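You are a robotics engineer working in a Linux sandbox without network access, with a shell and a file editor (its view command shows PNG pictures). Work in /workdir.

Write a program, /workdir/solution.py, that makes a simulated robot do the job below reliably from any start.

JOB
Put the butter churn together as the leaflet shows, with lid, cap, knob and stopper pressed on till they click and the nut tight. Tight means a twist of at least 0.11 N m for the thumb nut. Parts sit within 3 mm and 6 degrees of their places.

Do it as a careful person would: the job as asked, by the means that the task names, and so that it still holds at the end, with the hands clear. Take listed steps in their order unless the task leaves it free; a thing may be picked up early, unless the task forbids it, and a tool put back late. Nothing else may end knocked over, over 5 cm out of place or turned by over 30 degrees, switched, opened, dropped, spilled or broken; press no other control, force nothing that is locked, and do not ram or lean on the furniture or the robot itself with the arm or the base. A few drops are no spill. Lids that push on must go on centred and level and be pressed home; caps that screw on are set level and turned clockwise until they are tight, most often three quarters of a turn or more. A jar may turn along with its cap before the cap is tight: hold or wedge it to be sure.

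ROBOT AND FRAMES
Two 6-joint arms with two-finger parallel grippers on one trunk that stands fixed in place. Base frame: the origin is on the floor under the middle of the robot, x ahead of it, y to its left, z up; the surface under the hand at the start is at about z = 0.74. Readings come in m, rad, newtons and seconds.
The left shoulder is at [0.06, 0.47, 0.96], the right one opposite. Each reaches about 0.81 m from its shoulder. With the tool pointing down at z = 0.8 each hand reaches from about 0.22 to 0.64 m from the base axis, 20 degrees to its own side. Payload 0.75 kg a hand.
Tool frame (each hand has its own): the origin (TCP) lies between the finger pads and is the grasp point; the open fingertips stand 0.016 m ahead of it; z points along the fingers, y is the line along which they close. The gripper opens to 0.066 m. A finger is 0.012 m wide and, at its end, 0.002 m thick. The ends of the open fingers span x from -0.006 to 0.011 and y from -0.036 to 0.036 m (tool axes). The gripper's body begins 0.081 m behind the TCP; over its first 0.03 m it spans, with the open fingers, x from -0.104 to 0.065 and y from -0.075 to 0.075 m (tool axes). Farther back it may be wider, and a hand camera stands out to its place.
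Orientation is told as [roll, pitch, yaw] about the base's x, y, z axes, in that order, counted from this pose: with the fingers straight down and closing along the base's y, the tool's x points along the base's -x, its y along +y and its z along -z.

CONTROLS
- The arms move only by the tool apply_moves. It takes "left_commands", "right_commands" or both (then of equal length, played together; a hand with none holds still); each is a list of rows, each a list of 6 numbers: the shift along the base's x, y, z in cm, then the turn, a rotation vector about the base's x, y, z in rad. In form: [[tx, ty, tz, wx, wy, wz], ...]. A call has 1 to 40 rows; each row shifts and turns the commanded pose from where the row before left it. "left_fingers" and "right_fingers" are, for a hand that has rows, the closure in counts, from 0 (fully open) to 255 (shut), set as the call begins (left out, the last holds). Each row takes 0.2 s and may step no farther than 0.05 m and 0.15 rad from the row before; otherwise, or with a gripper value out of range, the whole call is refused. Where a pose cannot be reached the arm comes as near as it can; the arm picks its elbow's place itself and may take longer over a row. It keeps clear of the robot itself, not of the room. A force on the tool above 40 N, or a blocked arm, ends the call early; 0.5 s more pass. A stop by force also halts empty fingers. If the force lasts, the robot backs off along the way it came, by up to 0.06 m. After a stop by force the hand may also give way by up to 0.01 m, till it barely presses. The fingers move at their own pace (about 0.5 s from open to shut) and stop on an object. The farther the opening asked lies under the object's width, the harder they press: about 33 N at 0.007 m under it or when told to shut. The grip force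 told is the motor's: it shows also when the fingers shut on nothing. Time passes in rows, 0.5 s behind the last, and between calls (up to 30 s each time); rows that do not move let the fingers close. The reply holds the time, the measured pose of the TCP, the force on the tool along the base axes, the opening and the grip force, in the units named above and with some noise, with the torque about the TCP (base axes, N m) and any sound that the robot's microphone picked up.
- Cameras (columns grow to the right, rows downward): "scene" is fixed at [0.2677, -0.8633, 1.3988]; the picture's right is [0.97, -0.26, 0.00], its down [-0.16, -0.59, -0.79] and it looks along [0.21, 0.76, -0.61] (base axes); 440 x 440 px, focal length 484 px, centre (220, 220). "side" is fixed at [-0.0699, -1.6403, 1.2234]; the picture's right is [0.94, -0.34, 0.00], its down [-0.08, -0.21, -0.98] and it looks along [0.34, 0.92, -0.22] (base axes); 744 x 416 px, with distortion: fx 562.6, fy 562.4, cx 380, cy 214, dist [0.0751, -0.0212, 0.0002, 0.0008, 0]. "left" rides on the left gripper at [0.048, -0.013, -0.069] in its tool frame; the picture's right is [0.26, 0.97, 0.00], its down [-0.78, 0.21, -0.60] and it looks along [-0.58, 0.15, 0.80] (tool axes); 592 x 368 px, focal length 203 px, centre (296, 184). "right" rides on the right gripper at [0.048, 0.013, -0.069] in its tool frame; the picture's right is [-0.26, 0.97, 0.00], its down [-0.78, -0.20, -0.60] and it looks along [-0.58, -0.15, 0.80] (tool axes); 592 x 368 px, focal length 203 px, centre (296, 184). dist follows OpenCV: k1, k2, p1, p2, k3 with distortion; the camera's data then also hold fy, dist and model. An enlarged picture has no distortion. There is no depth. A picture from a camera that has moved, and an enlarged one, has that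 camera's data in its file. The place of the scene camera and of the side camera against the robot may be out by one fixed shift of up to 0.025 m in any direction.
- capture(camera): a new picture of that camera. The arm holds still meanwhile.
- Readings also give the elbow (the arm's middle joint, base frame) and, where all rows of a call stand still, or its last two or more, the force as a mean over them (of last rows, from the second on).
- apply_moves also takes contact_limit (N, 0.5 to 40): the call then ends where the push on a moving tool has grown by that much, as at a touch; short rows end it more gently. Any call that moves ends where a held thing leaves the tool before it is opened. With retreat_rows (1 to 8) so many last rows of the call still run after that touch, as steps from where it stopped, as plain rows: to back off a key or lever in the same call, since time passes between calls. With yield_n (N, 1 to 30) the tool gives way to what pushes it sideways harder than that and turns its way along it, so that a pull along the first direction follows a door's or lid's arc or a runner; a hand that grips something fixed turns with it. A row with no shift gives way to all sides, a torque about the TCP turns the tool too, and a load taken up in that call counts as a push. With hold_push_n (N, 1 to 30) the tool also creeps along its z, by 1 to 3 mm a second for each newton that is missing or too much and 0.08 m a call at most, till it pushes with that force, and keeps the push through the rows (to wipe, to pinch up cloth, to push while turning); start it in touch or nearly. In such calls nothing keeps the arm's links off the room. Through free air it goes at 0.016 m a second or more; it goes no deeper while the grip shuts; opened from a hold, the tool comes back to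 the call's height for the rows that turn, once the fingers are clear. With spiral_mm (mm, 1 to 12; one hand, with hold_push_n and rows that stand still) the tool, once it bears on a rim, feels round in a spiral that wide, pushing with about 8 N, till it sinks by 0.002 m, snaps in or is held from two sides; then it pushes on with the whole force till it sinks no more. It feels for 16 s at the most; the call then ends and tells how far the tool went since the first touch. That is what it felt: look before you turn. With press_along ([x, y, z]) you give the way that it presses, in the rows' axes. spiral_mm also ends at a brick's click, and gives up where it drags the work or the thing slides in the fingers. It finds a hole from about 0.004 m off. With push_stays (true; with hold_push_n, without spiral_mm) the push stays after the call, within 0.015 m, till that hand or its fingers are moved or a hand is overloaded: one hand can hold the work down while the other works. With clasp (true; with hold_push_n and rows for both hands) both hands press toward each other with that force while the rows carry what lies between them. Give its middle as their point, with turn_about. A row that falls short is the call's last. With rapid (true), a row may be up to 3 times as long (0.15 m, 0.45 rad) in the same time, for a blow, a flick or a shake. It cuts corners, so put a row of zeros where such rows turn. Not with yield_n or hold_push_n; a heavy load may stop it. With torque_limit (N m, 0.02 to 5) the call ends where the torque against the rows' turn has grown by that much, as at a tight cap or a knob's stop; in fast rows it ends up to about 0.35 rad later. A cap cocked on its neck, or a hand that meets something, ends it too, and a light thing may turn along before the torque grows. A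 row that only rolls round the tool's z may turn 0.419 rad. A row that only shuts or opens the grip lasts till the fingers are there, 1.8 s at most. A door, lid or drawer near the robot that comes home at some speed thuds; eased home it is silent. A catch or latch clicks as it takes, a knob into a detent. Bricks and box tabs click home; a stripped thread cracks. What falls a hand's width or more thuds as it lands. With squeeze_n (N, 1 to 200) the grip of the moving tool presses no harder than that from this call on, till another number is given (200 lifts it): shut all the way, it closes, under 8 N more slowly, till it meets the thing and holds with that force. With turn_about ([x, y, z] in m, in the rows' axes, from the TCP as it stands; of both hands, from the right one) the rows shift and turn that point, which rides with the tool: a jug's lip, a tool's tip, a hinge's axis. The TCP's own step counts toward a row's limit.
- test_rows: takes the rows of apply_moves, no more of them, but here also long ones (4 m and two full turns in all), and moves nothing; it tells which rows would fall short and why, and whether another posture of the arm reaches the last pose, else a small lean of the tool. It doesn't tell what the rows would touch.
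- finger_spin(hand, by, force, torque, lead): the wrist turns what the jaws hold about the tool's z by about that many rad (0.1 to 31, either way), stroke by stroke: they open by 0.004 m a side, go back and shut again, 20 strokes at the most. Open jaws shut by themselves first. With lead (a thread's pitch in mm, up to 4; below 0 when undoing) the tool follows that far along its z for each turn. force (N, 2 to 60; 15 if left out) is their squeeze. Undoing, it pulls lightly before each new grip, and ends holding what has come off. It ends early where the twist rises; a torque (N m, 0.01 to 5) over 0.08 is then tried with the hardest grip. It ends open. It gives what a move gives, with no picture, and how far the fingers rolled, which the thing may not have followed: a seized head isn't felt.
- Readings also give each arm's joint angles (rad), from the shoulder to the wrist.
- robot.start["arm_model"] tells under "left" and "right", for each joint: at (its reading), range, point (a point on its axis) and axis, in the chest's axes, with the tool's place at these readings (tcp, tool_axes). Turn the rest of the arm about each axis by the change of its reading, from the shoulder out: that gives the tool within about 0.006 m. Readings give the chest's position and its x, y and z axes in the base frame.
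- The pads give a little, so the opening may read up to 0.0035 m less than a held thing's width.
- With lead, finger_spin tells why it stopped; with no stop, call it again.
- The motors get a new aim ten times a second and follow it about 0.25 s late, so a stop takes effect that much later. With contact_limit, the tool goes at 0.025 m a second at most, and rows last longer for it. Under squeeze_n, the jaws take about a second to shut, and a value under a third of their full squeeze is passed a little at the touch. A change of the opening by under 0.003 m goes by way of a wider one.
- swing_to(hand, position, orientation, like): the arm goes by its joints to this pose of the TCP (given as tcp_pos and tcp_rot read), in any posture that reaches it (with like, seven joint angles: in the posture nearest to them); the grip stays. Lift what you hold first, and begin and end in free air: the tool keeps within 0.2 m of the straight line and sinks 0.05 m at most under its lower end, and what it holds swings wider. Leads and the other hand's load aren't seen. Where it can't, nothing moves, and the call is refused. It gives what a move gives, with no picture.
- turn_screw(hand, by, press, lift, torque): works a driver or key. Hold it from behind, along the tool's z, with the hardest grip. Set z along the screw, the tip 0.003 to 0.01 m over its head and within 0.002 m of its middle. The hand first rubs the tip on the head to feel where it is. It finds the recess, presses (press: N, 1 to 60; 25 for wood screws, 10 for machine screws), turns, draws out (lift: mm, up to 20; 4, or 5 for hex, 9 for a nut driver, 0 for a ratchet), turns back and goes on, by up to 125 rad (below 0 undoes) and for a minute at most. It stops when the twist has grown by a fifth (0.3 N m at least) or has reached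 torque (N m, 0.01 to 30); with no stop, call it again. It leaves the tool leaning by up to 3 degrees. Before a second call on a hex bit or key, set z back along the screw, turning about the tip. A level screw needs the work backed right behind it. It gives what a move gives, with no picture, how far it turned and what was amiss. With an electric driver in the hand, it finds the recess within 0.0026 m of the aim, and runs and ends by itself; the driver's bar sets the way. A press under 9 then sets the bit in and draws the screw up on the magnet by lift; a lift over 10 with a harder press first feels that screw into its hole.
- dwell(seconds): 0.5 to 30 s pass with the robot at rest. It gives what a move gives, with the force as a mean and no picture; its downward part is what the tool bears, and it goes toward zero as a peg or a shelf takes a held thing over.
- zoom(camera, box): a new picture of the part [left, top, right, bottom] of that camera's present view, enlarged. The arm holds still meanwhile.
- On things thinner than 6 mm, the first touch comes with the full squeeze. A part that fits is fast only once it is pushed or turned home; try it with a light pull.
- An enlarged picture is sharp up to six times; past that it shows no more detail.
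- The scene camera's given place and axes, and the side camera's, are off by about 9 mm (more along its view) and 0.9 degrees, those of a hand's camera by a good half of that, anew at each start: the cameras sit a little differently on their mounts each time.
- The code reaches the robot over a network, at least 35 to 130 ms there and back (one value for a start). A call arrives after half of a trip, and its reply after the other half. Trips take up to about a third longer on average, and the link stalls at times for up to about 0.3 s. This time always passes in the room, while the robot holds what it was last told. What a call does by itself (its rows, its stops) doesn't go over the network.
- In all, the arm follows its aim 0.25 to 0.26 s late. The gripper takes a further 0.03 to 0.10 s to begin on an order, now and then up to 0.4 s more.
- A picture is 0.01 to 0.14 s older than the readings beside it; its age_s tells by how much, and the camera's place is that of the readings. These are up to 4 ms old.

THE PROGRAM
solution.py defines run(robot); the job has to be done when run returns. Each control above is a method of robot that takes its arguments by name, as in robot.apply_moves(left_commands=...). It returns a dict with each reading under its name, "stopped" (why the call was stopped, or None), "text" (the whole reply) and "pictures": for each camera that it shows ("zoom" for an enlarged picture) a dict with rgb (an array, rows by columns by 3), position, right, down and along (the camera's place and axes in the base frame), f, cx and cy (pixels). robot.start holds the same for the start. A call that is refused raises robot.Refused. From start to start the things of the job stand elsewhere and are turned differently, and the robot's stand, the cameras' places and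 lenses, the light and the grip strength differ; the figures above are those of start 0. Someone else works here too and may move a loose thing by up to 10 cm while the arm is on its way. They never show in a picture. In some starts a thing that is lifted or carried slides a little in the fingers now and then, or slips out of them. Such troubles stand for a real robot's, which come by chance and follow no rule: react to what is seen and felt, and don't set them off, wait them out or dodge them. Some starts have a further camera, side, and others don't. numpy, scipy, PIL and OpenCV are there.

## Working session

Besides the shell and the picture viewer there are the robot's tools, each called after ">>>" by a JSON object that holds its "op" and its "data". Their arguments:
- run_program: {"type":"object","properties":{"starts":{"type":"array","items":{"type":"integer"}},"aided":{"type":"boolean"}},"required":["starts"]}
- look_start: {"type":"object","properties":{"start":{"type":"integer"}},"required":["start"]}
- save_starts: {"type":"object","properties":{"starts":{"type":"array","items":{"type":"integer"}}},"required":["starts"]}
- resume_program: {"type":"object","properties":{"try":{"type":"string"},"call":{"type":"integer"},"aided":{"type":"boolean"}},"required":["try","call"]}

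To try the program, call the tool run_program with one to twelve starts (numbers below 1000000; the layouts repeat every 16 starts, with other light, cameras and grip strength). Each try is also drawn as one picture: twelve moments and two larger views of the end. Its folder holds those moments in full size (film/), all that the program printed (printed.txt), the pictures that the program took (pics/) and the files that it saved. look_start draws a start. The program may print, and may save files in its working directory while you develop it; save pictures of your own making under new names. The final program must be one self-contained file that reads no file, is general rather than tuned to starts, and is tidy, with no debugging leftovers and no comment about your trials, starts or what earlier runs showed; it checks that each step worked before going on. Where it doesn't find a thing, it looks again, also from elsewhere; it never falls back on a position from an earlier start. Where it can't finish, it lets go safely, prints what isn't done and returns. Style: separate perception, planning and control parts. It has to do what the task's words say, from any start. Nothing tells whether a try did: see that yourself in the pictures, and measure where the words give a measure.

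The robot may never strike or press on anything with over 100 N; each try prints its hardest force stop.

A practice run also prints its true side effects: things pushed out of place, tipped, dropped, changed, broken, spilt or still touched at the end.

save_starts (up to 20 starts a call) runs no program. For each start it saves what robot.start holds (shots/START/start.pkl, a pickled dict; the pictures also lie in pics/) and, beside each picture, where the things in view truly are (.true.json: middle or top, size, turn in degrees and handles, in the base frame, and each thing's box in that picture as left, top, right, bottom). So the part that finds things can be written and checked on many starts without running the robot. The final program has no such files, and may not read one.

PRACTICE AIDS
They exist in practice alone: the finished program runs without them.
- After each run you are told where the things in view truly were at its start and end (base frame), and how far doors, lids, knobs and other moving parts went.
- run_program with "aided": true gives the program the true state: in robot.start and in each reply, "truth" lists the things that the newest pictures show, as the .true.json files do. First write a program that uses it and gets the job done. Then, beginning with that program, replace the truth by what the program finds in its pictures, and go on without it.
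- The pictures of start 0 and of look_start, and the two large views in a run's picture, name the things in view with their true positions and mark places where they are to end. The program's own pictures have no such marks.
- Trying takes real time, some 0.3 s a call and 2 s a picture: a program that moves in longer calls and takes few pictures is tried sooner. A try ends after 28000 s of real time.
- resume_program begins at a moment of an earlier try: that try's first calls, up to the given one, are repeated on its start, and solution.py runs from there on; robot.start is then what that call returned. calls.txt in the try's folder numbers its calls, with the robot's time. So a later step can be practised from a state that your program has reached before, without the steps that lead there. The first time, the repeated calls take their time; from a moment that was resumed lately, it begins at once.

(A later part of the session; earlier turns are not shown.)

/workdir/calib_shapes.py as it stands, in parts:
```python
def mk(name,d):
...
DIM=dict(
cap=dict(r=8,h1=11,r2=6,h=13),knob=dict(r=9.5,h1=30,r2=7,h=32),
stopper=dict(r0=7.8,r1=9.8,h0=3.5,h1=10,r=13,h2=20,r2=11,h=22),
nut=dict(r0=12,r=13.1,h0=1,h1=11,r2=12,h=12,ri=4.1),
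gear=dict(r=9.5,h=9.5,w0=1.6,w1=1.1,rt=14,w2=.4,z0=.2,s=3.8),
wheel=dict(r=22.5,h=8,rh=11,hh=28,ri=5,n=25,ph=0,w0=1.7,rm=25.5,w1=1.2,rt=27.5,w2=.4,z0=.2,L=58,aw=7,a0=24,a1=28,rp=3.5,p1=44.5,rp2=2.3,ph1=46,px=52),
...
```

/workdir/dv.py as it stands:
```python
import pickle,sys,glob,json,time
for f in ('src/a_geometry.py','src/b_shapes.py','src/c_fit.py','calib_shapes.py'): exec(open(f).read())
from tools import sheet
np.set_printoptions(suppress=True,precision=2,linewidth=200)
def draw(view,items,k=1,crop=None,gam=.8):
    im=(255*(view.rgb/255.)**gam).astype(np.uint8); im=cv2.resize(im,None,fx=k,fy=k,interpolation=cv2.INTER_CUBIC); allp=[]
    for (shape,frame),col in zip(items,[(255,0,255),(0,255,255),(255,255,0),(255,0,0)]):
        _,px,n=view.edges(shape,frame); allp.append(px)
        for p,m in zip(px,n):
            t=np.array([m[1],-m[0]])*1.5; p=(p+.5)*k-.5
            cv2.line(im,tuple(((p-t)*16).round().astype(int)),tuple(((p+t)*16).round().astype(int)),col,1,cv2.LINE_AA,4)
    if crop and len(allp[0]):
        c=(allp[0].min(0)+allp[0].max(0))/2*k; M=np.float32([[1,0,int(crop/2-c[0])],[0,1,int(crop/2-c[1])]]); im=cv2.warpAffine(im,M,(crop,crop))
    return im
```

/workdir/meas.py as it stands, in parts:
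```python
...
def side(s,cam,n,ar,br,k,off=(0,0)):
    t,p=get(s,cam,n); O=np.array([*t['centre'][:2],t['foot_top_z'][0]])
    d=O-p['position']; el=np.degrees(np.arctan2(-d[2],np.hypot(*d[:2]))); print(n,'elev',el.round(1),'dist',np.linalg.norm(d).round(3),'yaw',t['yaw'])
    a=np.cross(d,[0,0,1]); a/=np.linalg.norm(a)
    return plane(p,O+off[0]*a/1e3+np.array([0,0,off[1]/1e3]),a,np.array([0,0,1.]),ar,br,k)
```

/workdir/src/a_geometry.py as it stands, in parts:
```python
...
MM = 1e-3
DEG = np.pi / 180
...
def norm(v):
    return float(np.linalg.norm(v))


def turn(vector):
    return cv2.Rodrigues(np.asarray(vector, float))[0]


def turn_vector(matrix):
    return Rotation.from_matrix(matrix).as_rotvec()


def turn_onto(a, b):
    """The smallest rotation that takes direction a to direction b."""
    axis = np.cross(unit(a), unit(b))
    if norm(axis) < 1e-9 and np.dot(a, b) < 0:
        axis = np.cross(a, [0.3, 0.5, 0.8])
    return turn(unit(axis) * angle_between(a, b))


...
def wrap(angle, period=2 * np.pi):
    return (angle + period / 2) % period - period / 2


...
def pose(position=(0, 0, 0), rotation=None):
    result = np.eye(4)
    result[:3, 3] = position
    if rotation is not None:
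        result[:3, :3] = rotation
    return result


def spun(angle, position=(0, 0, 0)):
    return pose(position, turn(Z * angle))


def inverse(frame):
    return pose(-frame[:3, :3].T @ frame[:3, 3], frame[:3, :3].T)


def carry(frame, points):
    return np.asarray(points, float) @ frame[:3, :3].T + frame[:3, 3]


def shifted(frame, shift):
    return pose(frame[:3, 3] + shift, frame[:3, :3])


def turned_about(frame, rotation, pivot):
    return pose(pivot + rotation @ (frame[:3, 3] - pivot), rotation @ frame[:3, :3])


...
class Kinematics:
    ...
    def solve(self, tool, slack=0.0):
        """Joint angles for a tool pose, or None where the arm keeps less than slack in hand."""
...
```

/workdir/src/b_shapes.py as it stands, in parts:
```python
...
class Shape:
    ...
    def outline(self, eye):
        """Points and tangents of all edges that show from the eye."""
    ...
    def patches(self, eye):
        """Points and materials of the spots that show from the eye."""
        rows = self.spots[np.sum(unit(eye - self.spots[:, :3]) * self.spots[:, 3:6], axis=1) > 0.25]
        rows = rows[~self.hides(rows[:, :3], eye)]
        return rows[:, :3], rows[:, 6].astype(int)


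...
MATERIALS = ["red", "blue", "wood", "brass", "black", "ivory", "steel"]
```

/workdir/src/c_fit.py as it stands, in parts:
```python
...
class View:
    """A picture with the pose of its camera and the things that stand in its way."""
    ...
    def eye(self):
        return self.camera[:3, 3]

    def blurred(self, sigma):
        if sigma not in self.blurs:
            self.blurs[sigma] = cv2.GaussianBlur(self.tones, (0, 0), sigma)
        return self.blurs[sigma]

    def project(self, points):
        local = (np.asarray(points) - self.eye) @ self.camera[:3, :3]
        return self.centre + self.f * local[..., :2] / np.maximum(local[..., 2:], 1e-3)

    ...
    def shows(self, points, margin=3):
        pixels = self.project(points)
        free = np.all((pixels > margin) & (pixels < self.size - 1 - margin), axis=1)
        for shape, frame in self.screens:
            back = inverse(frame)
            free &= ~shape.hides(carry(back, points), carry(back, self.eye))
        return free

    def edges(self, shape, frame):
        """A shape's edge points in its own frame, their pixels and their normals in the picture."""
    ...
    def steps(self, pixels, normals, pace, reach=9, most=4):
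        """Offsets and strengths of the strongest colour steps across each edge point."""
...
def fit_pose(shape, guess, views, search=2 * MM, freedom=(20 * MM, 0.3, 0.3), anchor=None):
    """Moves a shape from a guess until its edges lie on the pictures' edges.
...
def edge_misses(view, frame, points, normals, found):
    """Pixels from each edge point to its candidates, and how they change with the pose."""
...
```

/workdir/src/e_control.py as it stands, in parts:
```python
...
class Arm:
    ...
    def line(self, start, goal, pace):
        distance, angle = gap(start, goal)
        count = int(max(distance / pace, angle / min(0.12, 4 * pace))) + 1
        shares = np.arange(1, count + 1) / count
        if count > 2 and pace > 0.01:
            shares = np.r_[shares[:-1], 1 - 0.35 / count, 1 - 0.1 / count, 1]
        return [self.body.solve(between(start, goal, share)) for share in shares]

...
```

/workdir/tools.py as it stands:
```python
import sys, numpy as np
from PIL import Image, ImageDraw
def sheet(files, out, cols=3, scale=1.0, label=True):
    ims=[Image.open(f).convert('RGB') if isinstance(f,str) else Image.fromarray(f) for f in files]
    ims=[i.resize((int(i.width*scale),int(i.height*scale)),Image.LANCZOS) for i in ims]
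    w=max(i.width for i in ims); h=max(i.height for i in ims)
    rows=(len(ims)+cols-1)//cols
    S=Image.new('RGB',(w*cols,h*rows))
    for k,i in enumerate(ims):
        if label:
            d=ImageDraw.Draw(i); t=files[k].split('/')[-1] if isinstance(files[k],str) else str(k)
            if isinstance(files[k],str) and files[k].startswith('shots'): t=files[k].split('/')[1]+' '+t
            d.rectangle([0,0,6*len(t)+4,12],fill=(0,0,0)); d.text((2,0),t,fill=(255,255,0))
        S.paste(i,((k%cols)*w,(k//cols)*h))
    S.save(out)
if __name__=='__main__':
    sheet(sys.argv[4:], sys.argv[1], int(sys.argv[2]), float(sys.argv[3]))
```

```bash
cd /workdir && cat exp6.py; cat > tmp/t1.py <<'E'
exec(open('dv.py').read())
for s in (0,13,6,11):
    V=pickle.load(open(f'runs/011_start{s}/views.pkl','rb'))
    print(s,[(i,v['name'],v['hand'],len(v['pics'])) for i,v in enumerate(V)])
print(V[-1]['truth']); print({k:v for k,v in V[-1]['pics'][1].items() if k!='rgb'})
E
python3 tmp/t1.py
```

```text
def run(robot):
    A={h:Arm(robot,h) for h in ('left','right')}; out=[]; st=robot.start
    def park(a):
        p=np.array([.33,.47*np.sign(a.body.shoulder[1]),1.03]); a.move(pose(p,tool_rotation(0)))
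    for a in A.values(): park(a)
    for h,a in A.items():
        for w in (.066,.04,.02,.008):
            a.grip(w)
            out.append(dict(name='fingers',hand=h,w=a.width,tool=a.tool,pics=[robot.capture(camera=h)['pictures'][h],robot.zoom(camera=h,box=[197,80,395,203])['pictures']['zoom']]))
        a.grip(.066)
    for name in ('gear','wheel','cap','nut','knob','stopper','jar','paddle','lid'):
        t=tr(st,name); c=np.array(t['centre']); top=np.array([c[0],c[1],t['foot_top_z'][1]])
        h='left' if c[1]>0 else 'right'; a=A[h]
        views=[(0,0,.04),(.6,0,.04),(-.5,0,.05),(0.15,1.6,.04)]
        if name=='jar': views=[(0,0,.06),(.5,0,.06)]
        if name=='lid': views=[(0,0,.06),(.6,0,.06),(0,1.6,.05),(0,-1.6,.05)]
        first=True
        for tilt,roll,d in views:
            if name in('paddle',) and tilt==.6: tilt=.9
            while tilt<1:
                R=tool_rotation(a.body.bearing(c),tilt,roll); T=pose(top-R[:,2]*d,R)
                if a.body.solve(T,.01) is not None: break
                tilt+=.1
            else: continue
            if T[2,3]<.93 and any(norm((T[:3,3]-tr(st,o)['centre'])[:2])<.2 for o in ('jar','paddle') if o!=name): continue
            if first:
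                up=a.tool.copy(); up[2,3]=max(up[2,3],.97); U=T.copy(); U[2,3]=max(U[2,3],.97); a.move(up,U,T); first=False
            else: a.move(T)
            e0=(a.tool[:3,3]-T[:3,3])*1e3
            a.settle(T); log(name,h,round(tilt,2),e0.round(1),((a.tool[:3,3]-T[:3,3])*1e3).round(1),(a.bias*1e3).round(1),a.q.round(2))
            r=robot.capture(camera=h); pic=r['pictures'][h]
            tgt=top if name=='paddle' else c-[0,0,.05] if name=='jar' else c
            size=.04 if name=='paddle' else .1 if name=='jar' else max(t['size'])
            k=float(np.clip(368/(size*1.5*203/norm(tgt-pic['position'])),1.3,6))
            z=zoom_at(robot,h,pic,tgt,k)['pictures']['zoom']
            out.append(dict(name=name,hand=h,w=a.width,tool=a.tool,q=a.q,truth=tr(r,name),pics=[pic,z]))
        if name in('stopper','jar'):
            up=a.tool.copy(); up[2,3]=max(up[2,3],.97); a.move(up); park(a)
    pickle.dump(out,open('views.pkl','wb'))
0 [(0, 'fingers', 'left', 2), (1, 'fingers', 'left', 2), (2, 'fingers', 'left', 2), (3, 'fingers', 'left', 2), (4, 'fingers', 'right', 2), (5, 'fingers', 'right', 2), (6, 'fingers', 'right', 2), (7, 'fingers', 'right', 2), (8, 'gear', 'right', 2), (9, 'gear', 'right', 2), (10, 'gear', 'right', 2), (11, 'wheel', 'right', 2), (12, 'wheel', 'right', 2), (13, 'wheel', 'right', 2), (14, 'wheel', 'right', 2), (15, 'cap', 'right', 2), (16, 'cap', 'right', 2), (17, 'cap', 'right', 2), (18, 'nut', 'right', 2), (19, 'nut', 'right', 2), (20, 'nut', 'right', 2), (21, 'nut', 'right', 2), (22, 'knob', 'right', 2), (23, 'knob', 'right', 2), (24, 'knob', 'right', 2), (25, 'knob', 'right', 2), (26, 'stopper', 'right', 2), (27, 'stopper', 'right', 2), (28, 'stopper', 'right', 2), (29, 'jar', 'right', 2), (30, 'jar', 'right', 2), (31, 'paddle', 'left', 2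), (32, 'paddle', 'left', 2), (33, 'paddle', 'left', 2)]
13 [(0, 'fingers', 'left', 2), (1, 'fingers', 'left', 2), (2, 'fingers', 'left', 2), (3, 'fingers', 'left', 2), (4, 'fingers', 'right', 2), (5, 'fingers', 'right', 2), (6, 'fingers', 'right', 2), (7, 'fingers', 'right', 2), (8, 'gear', 'right', 2), (9, 'gear', 'right', 2), (10, 'gear', 'right', 2), (11, 'wheel', 'right', 2), (12, 'wheel', 'right', 2), (13, 'wheel', 'right', 2), (14, 'nut', 'right', 2), (15, 'nut', 'right', 2), (16, 'nut', 'right', 2), (17, 'stopper', 'right', 2), (18, 'stopper', 'right', 2), (19, 'stopper', 'right', 2), (20, 'stopper', 'right', 2), (21, 'jar', 'left', 2), (22, 'jar', 'left', 2), (23, 'paddle', 'left', 2), (24, 'paddle', 'left', 2), (25, 'paddle', 'left', 2)]
6 [(0, 'fingers', 'left', 2), (1, 'fingers', 'left', 2), (2, 'fingers', 'left', 2), (3, 'fingers', 'left', 2), (4, 'fingers', 'right', 2), (5, 'fingers', 'right', 2), (6, 'fingers', 'right', 2), (7, 'fingers', 'right', 2), (8, 'wheel', 'right', 2), (9, 'wheel', 'right', 2), (10, 'wheel', 'right', 2), (11, 'cap', 'right', 2), (12, 'cap', 'right', 2), (13, 'cap', 'right', 2), (14, 'stopper', 'right', 2), (15, 'stopper', 'right', 2), (16, 'stopper', 'right', 2), (17, 'paddle', 'left', 2), (18, 'paddle', 'left', 2), (19, 'paddle', 'left', 2)]
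11 [(0, 'fingers', 'left', 2), (1, 'fingers', 'left', 2), (2, 'fingers', 'left', 2), (3, 'fingers', 'left', 2), (4, 'fingers', 'right', 2), (5, 'fingers', 'right', 2), (6, 'fingers', 'right', 2), (7, 'fingers', 'right', 2), (8, 'gear', 'right', 2), (9, 'gear', 'right', 2), (10, 'gear', 'right', 2), (11, 'gear', 'right', 2), (12, 'wheel', 'right', 2), (13, 'wheel', 'right', 2), (14, 'wheel', 'right', 2), (15, 'cap', 'right', 2), (16, 'cap', 'right', 2), (17, 'cap', 'right', 2), (18, 'nut', 'right', 2), (19, 'nut', 'right', 2), (20, 'nut', 'right', 2), (21, 'stopper', 'right', 2), (22, 'stopper', 'right', 2), (23, 'stopper', 'right', 2), (24, 'stopper', 'right', 2), (25, 'paddle', 'left', 2), (26, 'lid', 'left', 2), (27, 'lid', 'left', 2), (28, 'lid', 'left', 2)]
{'name': 'churn lid', 'centre': [0.415, 0.362, 0.777], 'size': [0.116, 0.116, 0.058], 'yaw': 139.0, 'tilt': 0, 'foot_top_z': [0.748, 0.805]}
{'position': array([0.46, 0.36, 0.92]), 'right': array([-0.04, -1.  , -0.07]), 'down': array([-0.8 , -0.01,  0.6 ]), 'along': array([-0.6 ,  0.08, -0.79]), 'f': 327.2, 'cx': 281.5, 'cy': 296.0, 'age_s': 0.053}
```

View /workdir/start0/pics/000_scene.png

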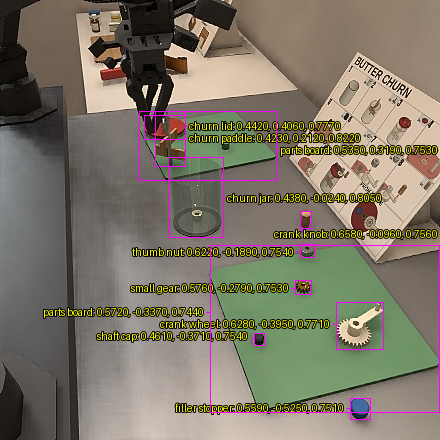

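```bash
cd /workdir && cat > tmp/t1.py <<'E'
exec(open('dv.py').read())
V=pickle.load(open(f'runs/011_start0/views.pkl','rb'))
W=pickle.load(open(f'runs/011_start11/views.pkl','rb'))
ims=[V[i]['pics'][1]['rgb'] for i in (8,9,11,12,15,18,22,26,29,31,32)]+[W[i]['pics'][1]['rgb'] for i in (26,27,21,25)]
print([i.shape for i in ims])
sheet(ims,'tmp/a.png',4,.8)
E
python3 tmp/t1.py
```

```text
[(368, 592, 3), (368, 592, 3), (368, 592, 3), (368, 592, 3), (368, 592, 3), (368, 592, 3), (368, 592, 3), (368, 592, 3), (368, 592, 3), (368, 592, 3), (368, 592, 3), (368, 592, 3), (368, 592, 3), (368, 592, 3), (368, 592, 3)]
```

View /workdir/tmp/a.png

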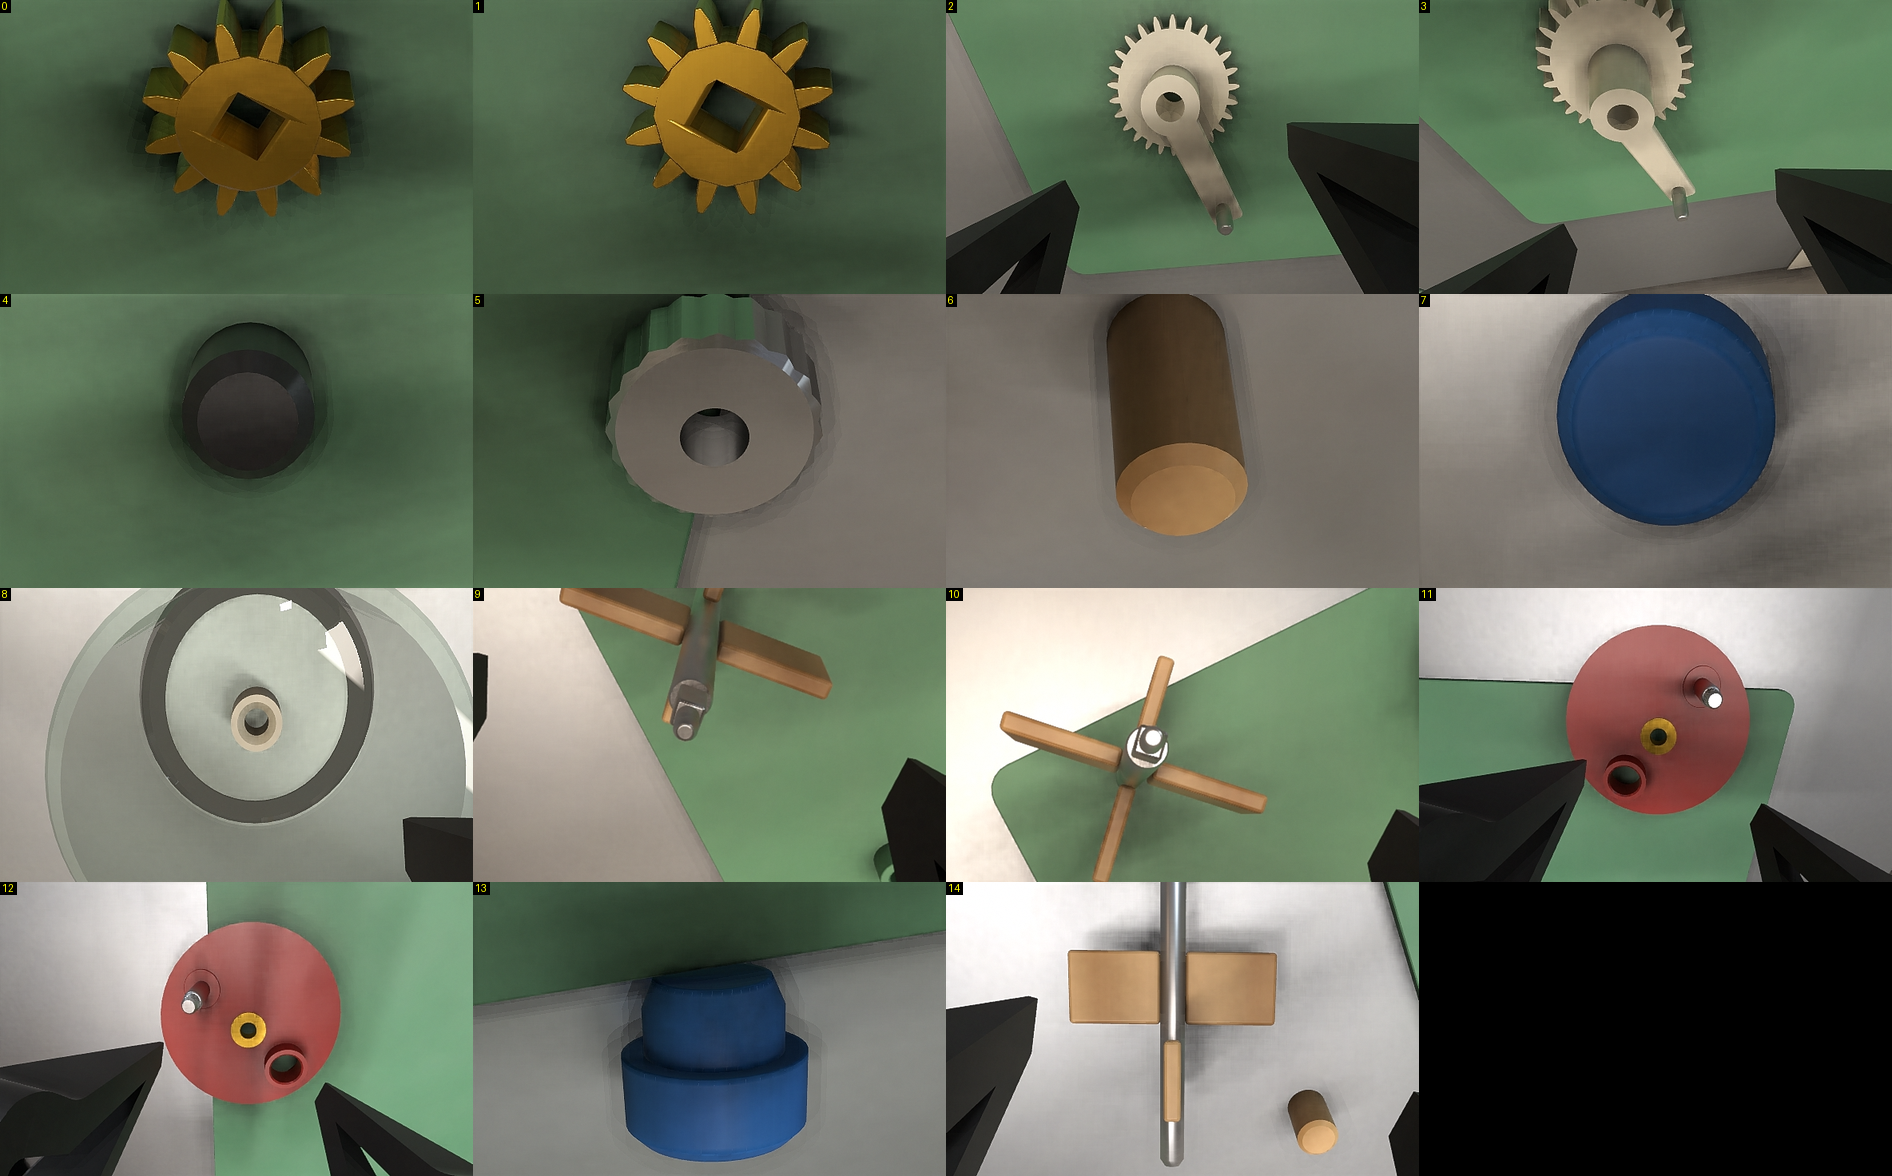

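```bash
cd /workdir && cat > src/c2_search.py <<'E'


# Hue in degrees, its tolerance, and the least and greatest saturation of each coloured material.
HUES = {"red": (0, 14, 0.36, 1.0), "blue": (213, 22, 0.42, 1.0), "wood": (28, 10, 0.33, 0.78),
        "brass": (42, 13, 0.62, 1.0), "ivory": (36, 22, 0.10, 0.36)}


def ramp(values, low, high):
    return np.clip((values - low) / (high - low), 0, 1)


def material_maps(rgb):
    """For each material, how well each pixel's colour suits it."""
    hue, saturation, value = cv2.split(cv2.cvtColor(rgb.astype(np.float32) / 255, cv2.COLOR_RGB2HSV))
    maps = {name: ramp(np.abs(wrap(hue - middle, 360)), 1.5 * width, 0.7 * width) * ramp(value, 0.06, 0.14)
            * ramp(saturation, low - 0.06, low + 0.04) * ramp(saturation, high + 0.1, high)
            for name, (middle, width, low, high) in HUES.items()}
    maps["ivory"] *= ramp(value, 0.25, 0.45)
    maps["black"] = ramp(value, 0.36, 0.2) * ramp(saturation * value, 0.12, 0.05)
    maps["steel"] = ramp(saturation, 0.35, 0.2) * ramp(value, 0.12, 0.25)
    return np.array([maps[name] for name in MATERIALS])


def direction_maps(view):
    """For each of eight directions, how clear an edge with that normal lies near each pixel."""
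    across, down = (cv2.Sobel(view.blurred(0.7), cv2.CV_32F, *order) / 4 for order in ((1, 0), (0, 1)))
    xx, yy, xy = (np.mean(a * b, axis=2) for a, b in ((across, across), (down, down), (across, down)))
    power, angle = np.hypot(xx - yy, 2 * xy), np.arctan2(2 * xy, xx - yy) / 2
    clear = power / (power + max(0.05, 2.5 * np.sqrt(np.median(power))) ** 2)
    maps = [(clear * np.cos(angle - k * np.pi / 8) ** 12).astype(np.float32) for k in range(8)]
    return np.array([0.5 * m + 0.5 * cv2.dilate(m, np.ones((3, 3))) for m in maps])


def aimed(view, point, scale, half):
    """The view turned toward a point, at so many pixels per metre there and so many to each side."""
    rotation = turn_onto(view.camera[:3, 2], point - view.eye) @ view.camera[:3, :3]
    f = scale * norm(point - view.eye)
    source, target = (np.array([[a, 0, c[0]], [0, a, c[1]], [0, 0, 1]])
                      for a, c in ((view.f, view.centre), (f, (half, half))))
    warp = source @ view.camera[:3, :3].T @ rotation @ np.linalg.inv(target)
    smooth = cv2.GaussianBlur(view.rgb, (0, 0), max(0.3, 0.4 * view.scale(point) / scale))
    rgb = cv2.warpPerspective(smooth, warp, (2 * half + 1,) * 2, flags=cv2.INTER_LINEAR | cv2.WARP_INVERSE_MAP,
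                              borderMode=cv2.BORDER_REPLICATE)
    return View({"rgb": rgb, "f": f, "cx": half + 0.5, "cy": half + 0.5}, pose(view.eye, rotation))


def slide(shape, guesses, view, radius, grain):
    """Slides each guessed pose across the view; gives (score, pose) at its best place, best first."""
    outlines = []
    for guess in guesses:
        points, _, _ = view.edges(shape, guess)
        outlines.append(carry(guess, points))
    shown = np.vstack(outlines)
    if len(shown) < 8:
        return []
    middle = (shown.min(axis=0) + shown.max(axis=0)) / 2
    scale = min(1 / grain, view.scale(middle))
    travel = int(radius * scale) + 1
    size = int(np.linalg.norm(shown - middle, axis=1).max() * scale * 1.3) + 2
    local = aimed(view, middle, scale, travel + size)
    local.screens = view.screens
    maps = np.concatenate([direction_maps(local), material_maps(local.rgb)])
    windows = np.lib.stride_tricks.sliding_window_view(maps, (2 * travel + 1,) * 2, axis=(1, 2))
    offsets = np.hypot(*np.mgrid[-travel:travel + 1, -travel:travel + 1]) / travel
    results = []
    for guess in guesses:
        _, pixels, normals = local.edges(shape, guess)
        spots, materials = shape.patches(carry(inverse(guess), view.eye))
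        seen = local.shows(carry(guess, spots))
        directions = np.round(np.arctan2(normals[:, 1], normals[:, 0]) * 8 / np.pi).astype(int) % 8
        scores = -0.05 * offsets ** 2
        for weight, layers, places in ((0.7, directions, pixels),
                                       (0.3, 8 + materials[seen], local.project(carry(guess, spots[seen])))):
            some = np.random.default_rng(0).permutation(len(layers))[:300]
            if len(some):
                columns, rows = np.clip(np.round(places[some]).astype(int) - travel, 0, 2 * size).T
                scores = scores + weight * windows[layers[some], rows, columns].mean(axis=0)
        row, column = np.unravel_index(np.argmax(scores), scores.shape)
        ray = local.ray(local.centre + (column - travel, row - travel))
        results.append((scores[row, column], turned_about(guess, turn_onto(middle - view.eye, ray), view.eye)))
    return sorted(results, key=lambda result: -result[0])
E
cat > dv.py <<'E'
import pickle,sys,glob,json,time
for f in ('src/a_geometry.py','src/b_shapes.py','src/c_fit.py','src/c2_search.py','calib_shapes.py'): exec(open(f).read())
from tools import sheet
np.set_printoptions(suppress=True,precision=2,linewidth=200)
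def draw(view,items,k=1,crop=None,gam=.8):
    im=(255*(view.rgb/255.)**gam).astype(np.uint8); im=cv2.resize(im,None,fx=k,fy=k,interpolation=cv2.INTER_CUBIC); allp=[]
    for (shape,frame),col in zip(items,[(255,0,255),(0,255,255),(255,255,0),(255,0,0)]):
        _,px,n=view.edges(shape,frame); allp.append(px)
        for p,m in zip(px,n):
            t=np.array([m[1],-m[0]])*1.5; p=(p+.5)*k-.5
            cv2.line(im,tuple(((p-t)*16).round().astype(int)),tuple(((p+t)*16).round().astype(int)),col,1,cv2.LINE_AA,4)
    if crop and len(allp[0]):
        c=(allp[0].min(0)+allp[0].max(0))/2*k; M=np.float32([[1,0,int(crop/2-c[0])],[0,1,int(crop/2-c[1])]]); im=cv2.warpAffine(im,M,(crop,crop))
    return im
def truth_pose(name,t):
    yaw=t.get('yaw',0)*DEG; p=np.array([*t['centre'][:2],t['foot_top_z'][0]])
    if name=='wheel': p[:2]-=.0153*np.array([np.cos(yaw),np.sin(yaw)])
    return spun(yaw,p)
E
cat > tmp/t1.py <<'E'
exec(open('dv.py').read())
DIM['paddle'].update(r=4.8,h1=130,s=3.4,h2=140,rp=2.4,b0=24,b1=50,b2=56,b3=83)
ims=[];keep=[]
for s in (0,13,6,11):
  V=pickle.load(open(f'runs/011_start{s}/views.pkl','rb'))
  for v in V:
    n=v['name']
    if n=='fingers' or v['truth']['tilt']>5: continue
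    S=mk(n,DIM[n]); view=View(v['pics'][1]); G=truth_pose(n,v['truth']); t0=time.time()
    size=max(v['truth']['size'])
    g=[turned_about(G,np.eye(3),G[:3,3]) for _ in (0,)]
    g=[shifted(G@spun(a),(G[:3,3]-view.eye)*k) for k in (-.08,0,.08) for a in ((0,np.pi/2) if n=='paddle' else (-.08,0,.08) if n in('gear','wheel','lid') else (0,))]
    R=slide(S,g,view,.025,min(size/45,.001)); t1=time.time()
    F=max((fit_pose(S,r[1],[view],search=2.5*MM,freedom=(.02,.1,.3)) for r in R[:2]),key=lambda f:f.score)
    print(s,n,round(R[0][0],2),round(F.score,2),F.count,((F.frame[:3,3]-G[:3,3])*1e3).round(1),(turn_vector(F.frame[:3,:3]@G[:3,:3].T)/DEG).round(1),round(t1-t0,2),round(time.time()-t1,2))
    keep.append((s,n,v,F.frame))
    if s==0 or n=='lid': ims.append(draw(view,[(S,F.frame)],1,368))
pickle.dump(keep,open('tmp/fits.pkl','wb'))
sheet(ims,'tmp/a.png',6,.85)
E
python3 tmp/t1.py
```

```text
0 gear 0.75 0.73 184 [-4.7  1.1 -1.7] [2.5 1.2 0.5] 0.04 0.02
0 gear 0.76 0.8 185 [-5.5  2.1 -2. ] [3.1 1.2 1. ] 0.03 0.02
0 gear 0.74 0.74 184 [-0.6  5.  -2.4] [3.  0.4 0.4] 0.03 0.02
0 wheel 0.69 0.37 584 [-5.8  3.1 -0.9] [2.2 3.6 1. ] 0.05 0.03
0 wheel 0.64 0.42 498 [-2.9 -4.7 -0.8] [ 1.2  0.9 -0.5] 0.04 0.03
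0 wheel 0.68 0.33 581 [-5.7  3.6  1. ] [1.4 2.7 1.4] 0.05 0.03
0 wheel 0.67 0.37 569 [ 2.6  5.3 -4.6] [ 1.7 -3.8  2. ] 0.05 0.03
0 cap 0.75 0.86 121 [-5.1  1.6 -0.6] [2.5 0.1 0.8] 0.05 0.02
0 cap 0.77 0.5 117 [-5.9  4.7  1.3] [ 2.7 -0.1  5.1] 0.04 0.02
0 cap 0.88 0.93 122 [ 0.2  5.4 -0.6] [ 1.7 -0.1 -2. ] 0.04 0.02
0 nut 0.7 0.64 178 [-7.7 -1.5  3.1] [2.  2.4 0.1] 0.02 0.02
0 nut 0.69 0.62 174 [-3.6 -6.5  0. ] [ 1.8 -1.8 12.8] 0.02 0.02
0 nut 0.69 0.69 177 [-8.6 -1.1  4.6] [ 1.4  1.3 -4.3] 0.02 0.02
0 nut 0.81 0.39 174 [-3.6  8.7  8.1] [ 1.  -0.3 -9.1] 0.02 0.02
0 knob 0.79 0.5 146 [-5.  -3.   1.2] [  2.4  -0.5 -16.7] 0.02 0.02
0 knob 0.77 0.74 144 [-3.9 -4.6  0.6] [ 2.1 -0.8  6.8] 0.02 0.02
0 knob 0.79 0.73 150 [-5.3 -2.8  0.6] [ 2.2 -0.  -8.2] 0.02 0.02
0 knob 0.85 0.72 160 [-0.8  3.   1.6] [1.5 0.3 1.8] 0.02 0.02
0 stopper 0.8 0.33 131 [-3.2  3.  -1.3] [-2.5 -6.5 -3.9] 0.02 0.02
0 stopper 0.9 0.53 109 [-4.1  6.5  1. ] [ 5.2 -1.1  7.2] 0.02 0.02
0 stopper 0.87 0.7 146 [ 1.9  5.8 -0.9] [ 1.8 -0.6  1.8] 0.02 0.02
0 jar 0.67 0.44 438 [-10.6   3.4  -0.8] [ 1.3  1.7 -1.1] 0.05 0.02
0 jar 0.47 0.27 410 [-4.3  1.7 -5.9] [-0.5  1.9 -8.5] 0.05 0.02
0 paddle 0.57 0.48 250 [ 2.8 -3.7  1. ] [ 0.3 -2.1 -2.1] 0.05 0.02
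0 paddle 0.74 0.5 228 [-2.3 -2.9 -5.7] [ 1.  -0.7 88.9] 0.05 0.02
0 paddle 0.53 0.43 221 [ 7.1 -0.2  3.1] [-1.1 -2.4 -1.6] 0.05 0.02
13 gear 0.73 0.73 186 [ 6.3  6.6 -4.9] [-1.  -1.5 -0.8] 0.03 0.02
13 gear 0.55 0.79 142 [  4.7   2.4 -10.8] [-2.7 -3.8 -0.9] 0.03 0.02
13 gear 0.74 0.74 188 [ 4.5  0.5 -4.1] [-0.1 -1.6 -0.7] 0.03 0.02
13 wheel 0.66 0.35 564 [ 8.  -3.  -1.5] [-3.4 -3.6 -0.4] 0.04 0.02
13 wheel 0.68 0.42 548 [ 6.  -6.7 -9.3] [-5.6 -5.  -0.3] 0.05 0.02
13 wheel 0.64 0.33 571 [ 3.9 -8.3 -6.3] [-3.2 -4.   0.4] 0.05 0.02
13 nut 0.78 0.67 185 [4.3 1.  0.9] [-2.1 -2.1  5.6] 0.02 0.02
13 nut 0.91 0.78 165 [5.4 0.4 0.1] [-1.8 -3.3 -4.9] 0.02 0.02
13 nut 0.77 0.46 183 [ 3.  -0.8  3.8] [ -2.   -2.8 -21.3] 0.02 0.02
13 stopper 0.78 0.64 145 [5.  6.5 1.4] [-0.4 -1.7 -1.1] 0.03 0.02
13 stopper 0.74 0.63 139 [3.6 8.7 4. ] [ 0.2 -1.6 -0.8] 0.02 0.02
13 stopper 0.77 0.6 145 [5.2 6.3 2.2] [-0.9 -1.7  9. ] 0.02 0.02
13 stopper 0.88 0.57 151 [3.1 1.8 1.8] [-0.5 -1.6  4.8] 0.02 0.02
13 jar 0.64 0.35 524 [  2.7   2.6 -20.6] [1.8 0.7 3.9] 0.06 0.02
13 jar 0.53 0.29 434 [-1.8  6.3  0.1] [1.  0.2 4.5] 0.05 0.02
13 paddle 0.52 0.51 224 [ -3.7   1.9 -11.3] [-0.3  2.8  0.4] 0.05 0.02
13 paddle 0.53 0.53 197 [ -3.1   1.8 -10.6] [-0.2  2.4  0.4] 0.05 0.02
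13 paddle 0.55 0.5 237 [ -8.6  -3.6 -11.2] [-0.3  2.8  0.4] 0.05 0.02
6 wheel 0.62 0.41 535 [ 8.   0.  -3.3] [-0.9 -1.8  1. ] 0.05 0.02
6 wheel 0.49 0.29 362 [  8.4  -1.1 -15.2] [-1.2 -2.  -0.5] 0.05 0.02
6 wheel 0.45 0.18 165 [ -1.3  -4.4 -13.1] [-0.1  2.4 -0.6] 0.04 0.02
6 cap 0.84 0.88 122 [ 3.3 -2.9 -2. ] [-0.3 -1.  -0.4] 0.04 0.02
6 cap 0.83 0.92 105 [ 2.1 -4.2 -1.2] [-1.  -0.5 13.1] 0.04 0.02
6 cap 0.79 0.96 121 [-1.2 -2.3 -0.9] [-0.9 -1.2 -1.4] 0.04 0.02
6 stopper 0.8 0.63 151 [ 3.2 -2.3 -1.3] [-0.7 -1.  -1.4] 0.02 0.02
6 stopper 0.87 0.59 149 [ 3.5 -2.6 -1.3] [-0.8 -1.2  3.3] 0.02 0.02
6 stopper 0.83 0.58 151 [-0.9 -2.5 -1.5] [ 0.6 -1.1  0.6] 0.02 0.02
6 paddle 0.26 0.26 199 [ 19.6 -20.3   4.5] [-8.5 -9.9  1.9] 0.03 0.02
6 paddle 0.27 0.23 151 [  4.5 -10.6  10.8] [-4.  -6.3 -0.6] 0.04 0.02
6 paddle 0.6 0.58 259 [-8.5 -6.1 -3.3] [-3.4  2.9  2.5] 0.04 0.02
11 gear 0.73 0.7 186 [ 6.1  2.1 -8.6] [ 3.2 -0.1  1.8] 0.03 0.02
11 gear 0.75 0.79 178 [ 9.1 -5.6 -2.5] [ 0.9 -0.7  0.6] 0.03 0.02
11 gear 0.71 0.68 190 [ 6.1  2.7 -8.9] [3.1 0.2 2. ] 0.03 0.02
11 gear 0.66 0.71 186 [ 3.4 -4.9 -8.6] [ 3.  -0.8  1.5] 0.03 0.02
11 wheel 0.68 0.38 570 [ 7.5  4.4 -8.6] [ 3.4 -3.1  1. ] 0.05 0.03
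11 wheel 0.56 0.44 541 [  4.6   6.3 -10.6] [ 4.5 -5.4  1.4] 0.04 0.02
11 wheel 0.62 0.38 571 [  4.2  -6.2 -11.9] [ 0.7 -3.7  1.7] 0.05 0.02
11 cap 0.79 0.84 122 [ 3.5  3.7 -6. ] [ 2.9 -0.   2.7] 0.05 0.02
11 cap 0.81 0.94 119 [ 1.1  4.3 -1.8] [ 3.4 -0.6 14.8] 0.04 0.02
11 cap 0.84 0.88 122 [ 3.6 -3.9 -6.1] [ 1.9 -0.5  4.8] 0.04 0.02
11 nut 0.82 0.36 183 [-3.4  2.1 10.5] [ 3.  -2.7  9.2] 0.02 0.02
11 nut 0.94 0.8 152 [-1.2  5.1 -2.1] [ 2.4  0.4 -2.6] 0.02 0.02
11 nut 0.81 0.52 185 [ 2.1 -3.6 -3.4] [ 1.9  0.8 -3.1] 0.02 0.02
11 lid 0.74 0.57 601 [  8.9   0.2 -10.4] [-2.6 -3.1 -4. ] 0.05 0.02
11 lid 0.81 0.58 603 [  6.7  -9.5 -11.2] [-2.1 -2.2 -2. ] 0.05 0.02
11 lid 0.74 0.6 600 [-2.9 -8.7 -9.5] [-2.3 -3.2 -2.2] 0.05 0.02
```

View /workdir/tmp/a.png

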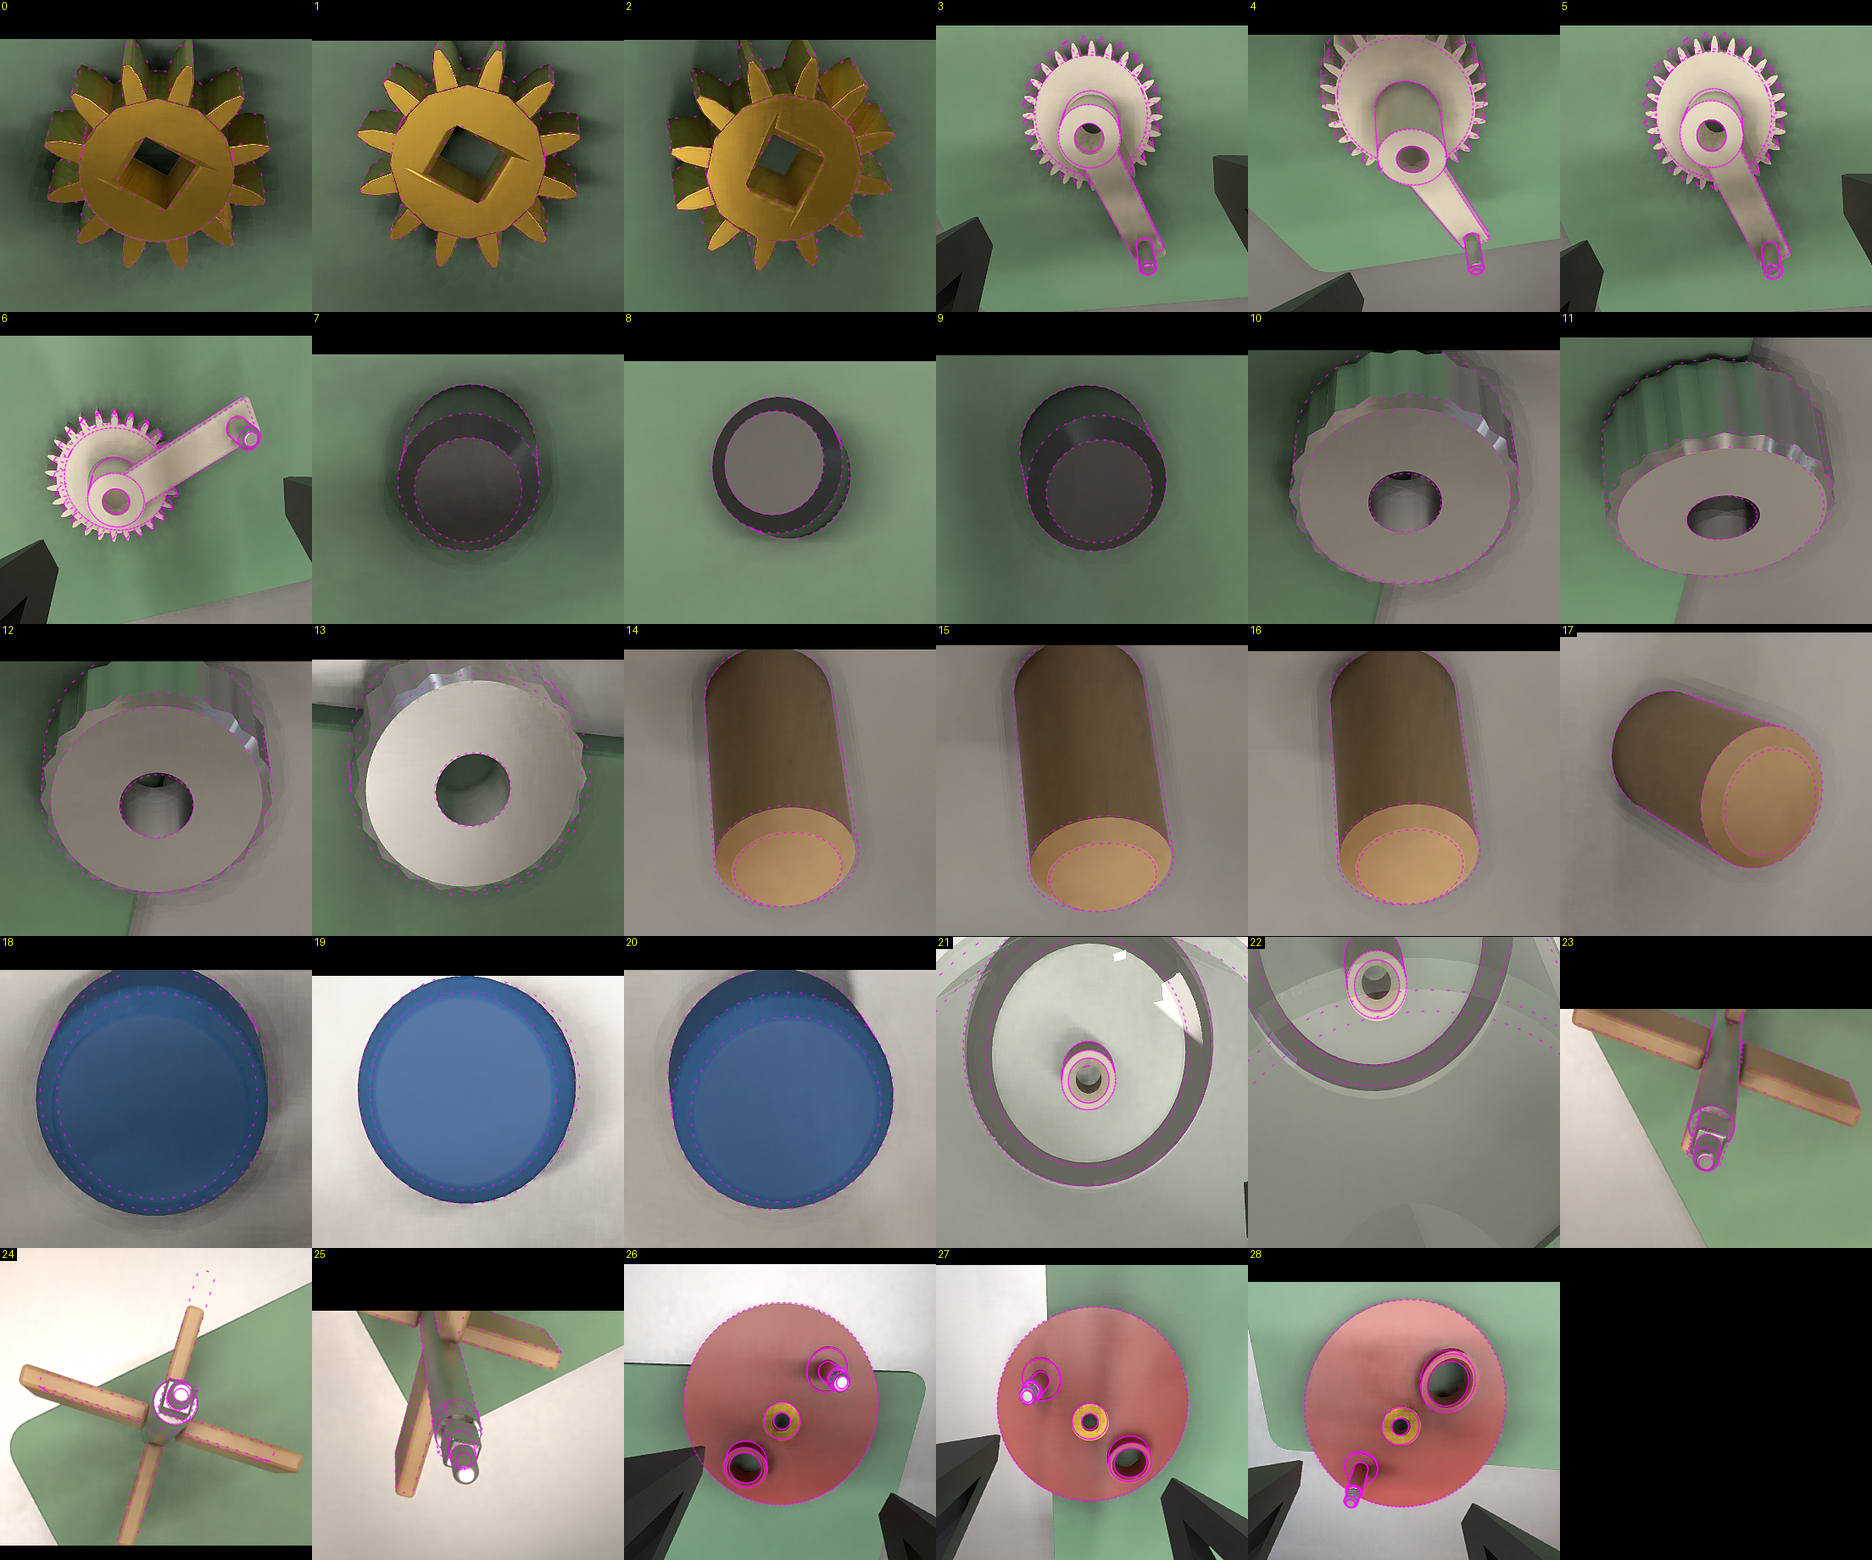

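```bash
cd /workdir && cat > calib.py <<'E'
exec(open('dv.py').read())
from scipy.spatial import cKDTree
def bundle(n,d,items,free,widths=(.5,.35,.25,.2,.15,.12,.1,.1),prior=1.0,show=True):
    """items: list of [view, frame]"""
    d=dict(d); d0=dict(d)
    for w in widths:
        S=mk(n,d); P=[mk(n,{**d,k:d[k]+.02}) for k in free]
        N=np.eye(len(free))/prior**2; g=np.array([(d0[k]-d[k])/prior**2 for k in free]); back=[]; sc=[]
        for it in items:
            view,frame=it
            pts,px,nr=view.edges(S,frame)
            if len(pts)<10: back.append(None); continue
            scale=view.scale(carry(frame,pts.mean(0))); sig=max(.7,w*MM*scale)
            off,st=view.steps(px,nr,max(.8,sig*4/7)); found=np.sum(px*nr,1)[:,None]+off
            mis,rates=edge_misses(view,frame,pts,nr,found)
            lk=st*np.exp(-.5*(mis/sig)**2); W=lk/(lk.sum(1,keepdims=True)+.15)/sig**2; sc.append(lk.max(1).mean())
            eye=carry(inverse(frame),view.eye); J=[]
            for Q in P:
                q=Q.outline(eye)[0]; dist,j=cKDTree(q).query(pts); dp=(q[j]-pts)*(dist<.045*MM)[:,None]/.02
                J.append(np.sum(rates[:,:3]*dp,1))
            J=np.array(J).T; ws=W.sum(1)[:,None]; wm=(W*mis).sum(1)
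            A=rates.T@(rates*ws)+np.diag(1/np.array([.005]*3+[.05]*3)**2); B=rates.T@(J*ws); a=rates.T@wm
            Ai=np.linalg.inv(A); N+=J.T@(J*ws)-B.T@Ai@B; g+=J.T@wm-B.T@Ai@a; back.append((Ai,B,a))
        s=np.linalg.solve(N,g)*1.0
        for k,v in zip(free,s): d[k]+=v
        for it,b in zip(items,back):
            if b: st=b[0]@(b[2]-b[1]@s); it[1]=it[1]@pose(st[:3],turn(st[3:]))
    sd=np.sqrt(np.diag(np.linalg.inv(N)))
    if show: print(n,np.round(sc,2),'\n  ',', '.join(f'{k}={d[k]:.2f}±{e:.2f}' for k,e in zip(free,sd)))
    return d
E
cat > tmp/t2.py <<'E'
exec(open('calib.py').read())
K=pickle.load(open('tmp/fits.pkl','rb'))
def items(n): return [[View(v['pics'][1]),F] for s,m,v,F in K if m==n]
# wheel tooth count
it=items('wheel')
for n in (23,24,25,26,27):
  for ph in (0,180/n):
    S=mk('wheel',{**DIM['wheel'],'n':n,'ph':ph})
    print(n,round(ph,1),np.round([fit_pose(S,F,[v],2*MM).score for v,F in it],2))
for n,free in dict(cap=['h1','r2','h'],knob=['h1','r2','h'],gear=['r','h','w0','w1','w2','z0','s'],nut=['r','h1','h','ri']).items():
    bundle(n,DIM[n],items(n),free,widths=(.5,.35,.25,.2,.2,.15,.15,.12,.12,.1,.1,.1))
E
python3 tmp/t2.py
```

```text
23 0 [0.38 0.42 0.36 0.33 0.32 0.37 0.36 0.4  0.32 0.19 0.38 0.38 0.37]
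23 7.8 [0.37 0.42 0.36 0.34 0.33 0.38 0.34 0.4  0.28 0.21 0.34 0.4  0.36]
24 0 [0.39 0.42 0.36 0.34 0.32 0.38 0.32 0.42 0.33 0.2  0.32 0.38 0.36]
24 7.5 [0.35 0.43 0.35 0.36 0.33 0.37 0.36 0.4  0.3  0.21 0.39 0.37 0.38]
25 0 [0.37 0.41 0.34 0.35 0.35 0.42 0.34 0.41 0.3  0.18 0.38 0.44 0.39]
25 7.2 [0.41 0.42 0.39 0.31 0.32 0.36 0.38 0.43 0.29 0.19 0.39 0.37 0.35]
26 0 [0.5  0.51 0.49 0.36 0.48 0.47 0.4  0.4  0.3  0.22 0.51 0.47 0.38]
26 6.9 [0.35 0.41 0.32 0.32 0.31 0.35 0.34 0.4  0.29 0.19 0.32 0.35 0.36]
27 0 [0.38 0.41 0.36 0.33 0.3  0.37 0.33 0.41 0.29 0.19 0.36 0.37 0.35]
27 6.7 [0.35 0.41 0.34 0.33 0.35 0.39 0.34 0.39 0.29 0.18 0.38 0.4  0.36]
cap [0.84 0.93 0.91 0.85 0.95 0.95 0.81 0.93 0.85] 
   h1=11.06±0.10, r2=6.01±0.01, h=13.11±0.12
knob [0.92 0.91 0.91 0.88] 
   h1=30.20±0.05, r2=7.51±0.01, h=32.24±0.05
gear [0.67 0.72 0.67 0.61 0.72 0.66 0.65 0.76 0.6  0.62] 
   r=9.42±0.01, h=9.70±0.04, w0=1.28±0.02, w1=1.11±0.02, w2=0.39±0.01, z0=0.09±0.02, s=3.56±0.01
nut [0.67 0.68 0.65 0.66 0.57 0.68 0.58 0.26 0.76 0.61] 
   r=13.01±0.01, h1=10.45±0.04, h=11.49±0.04, ri=4.20±0.01
```

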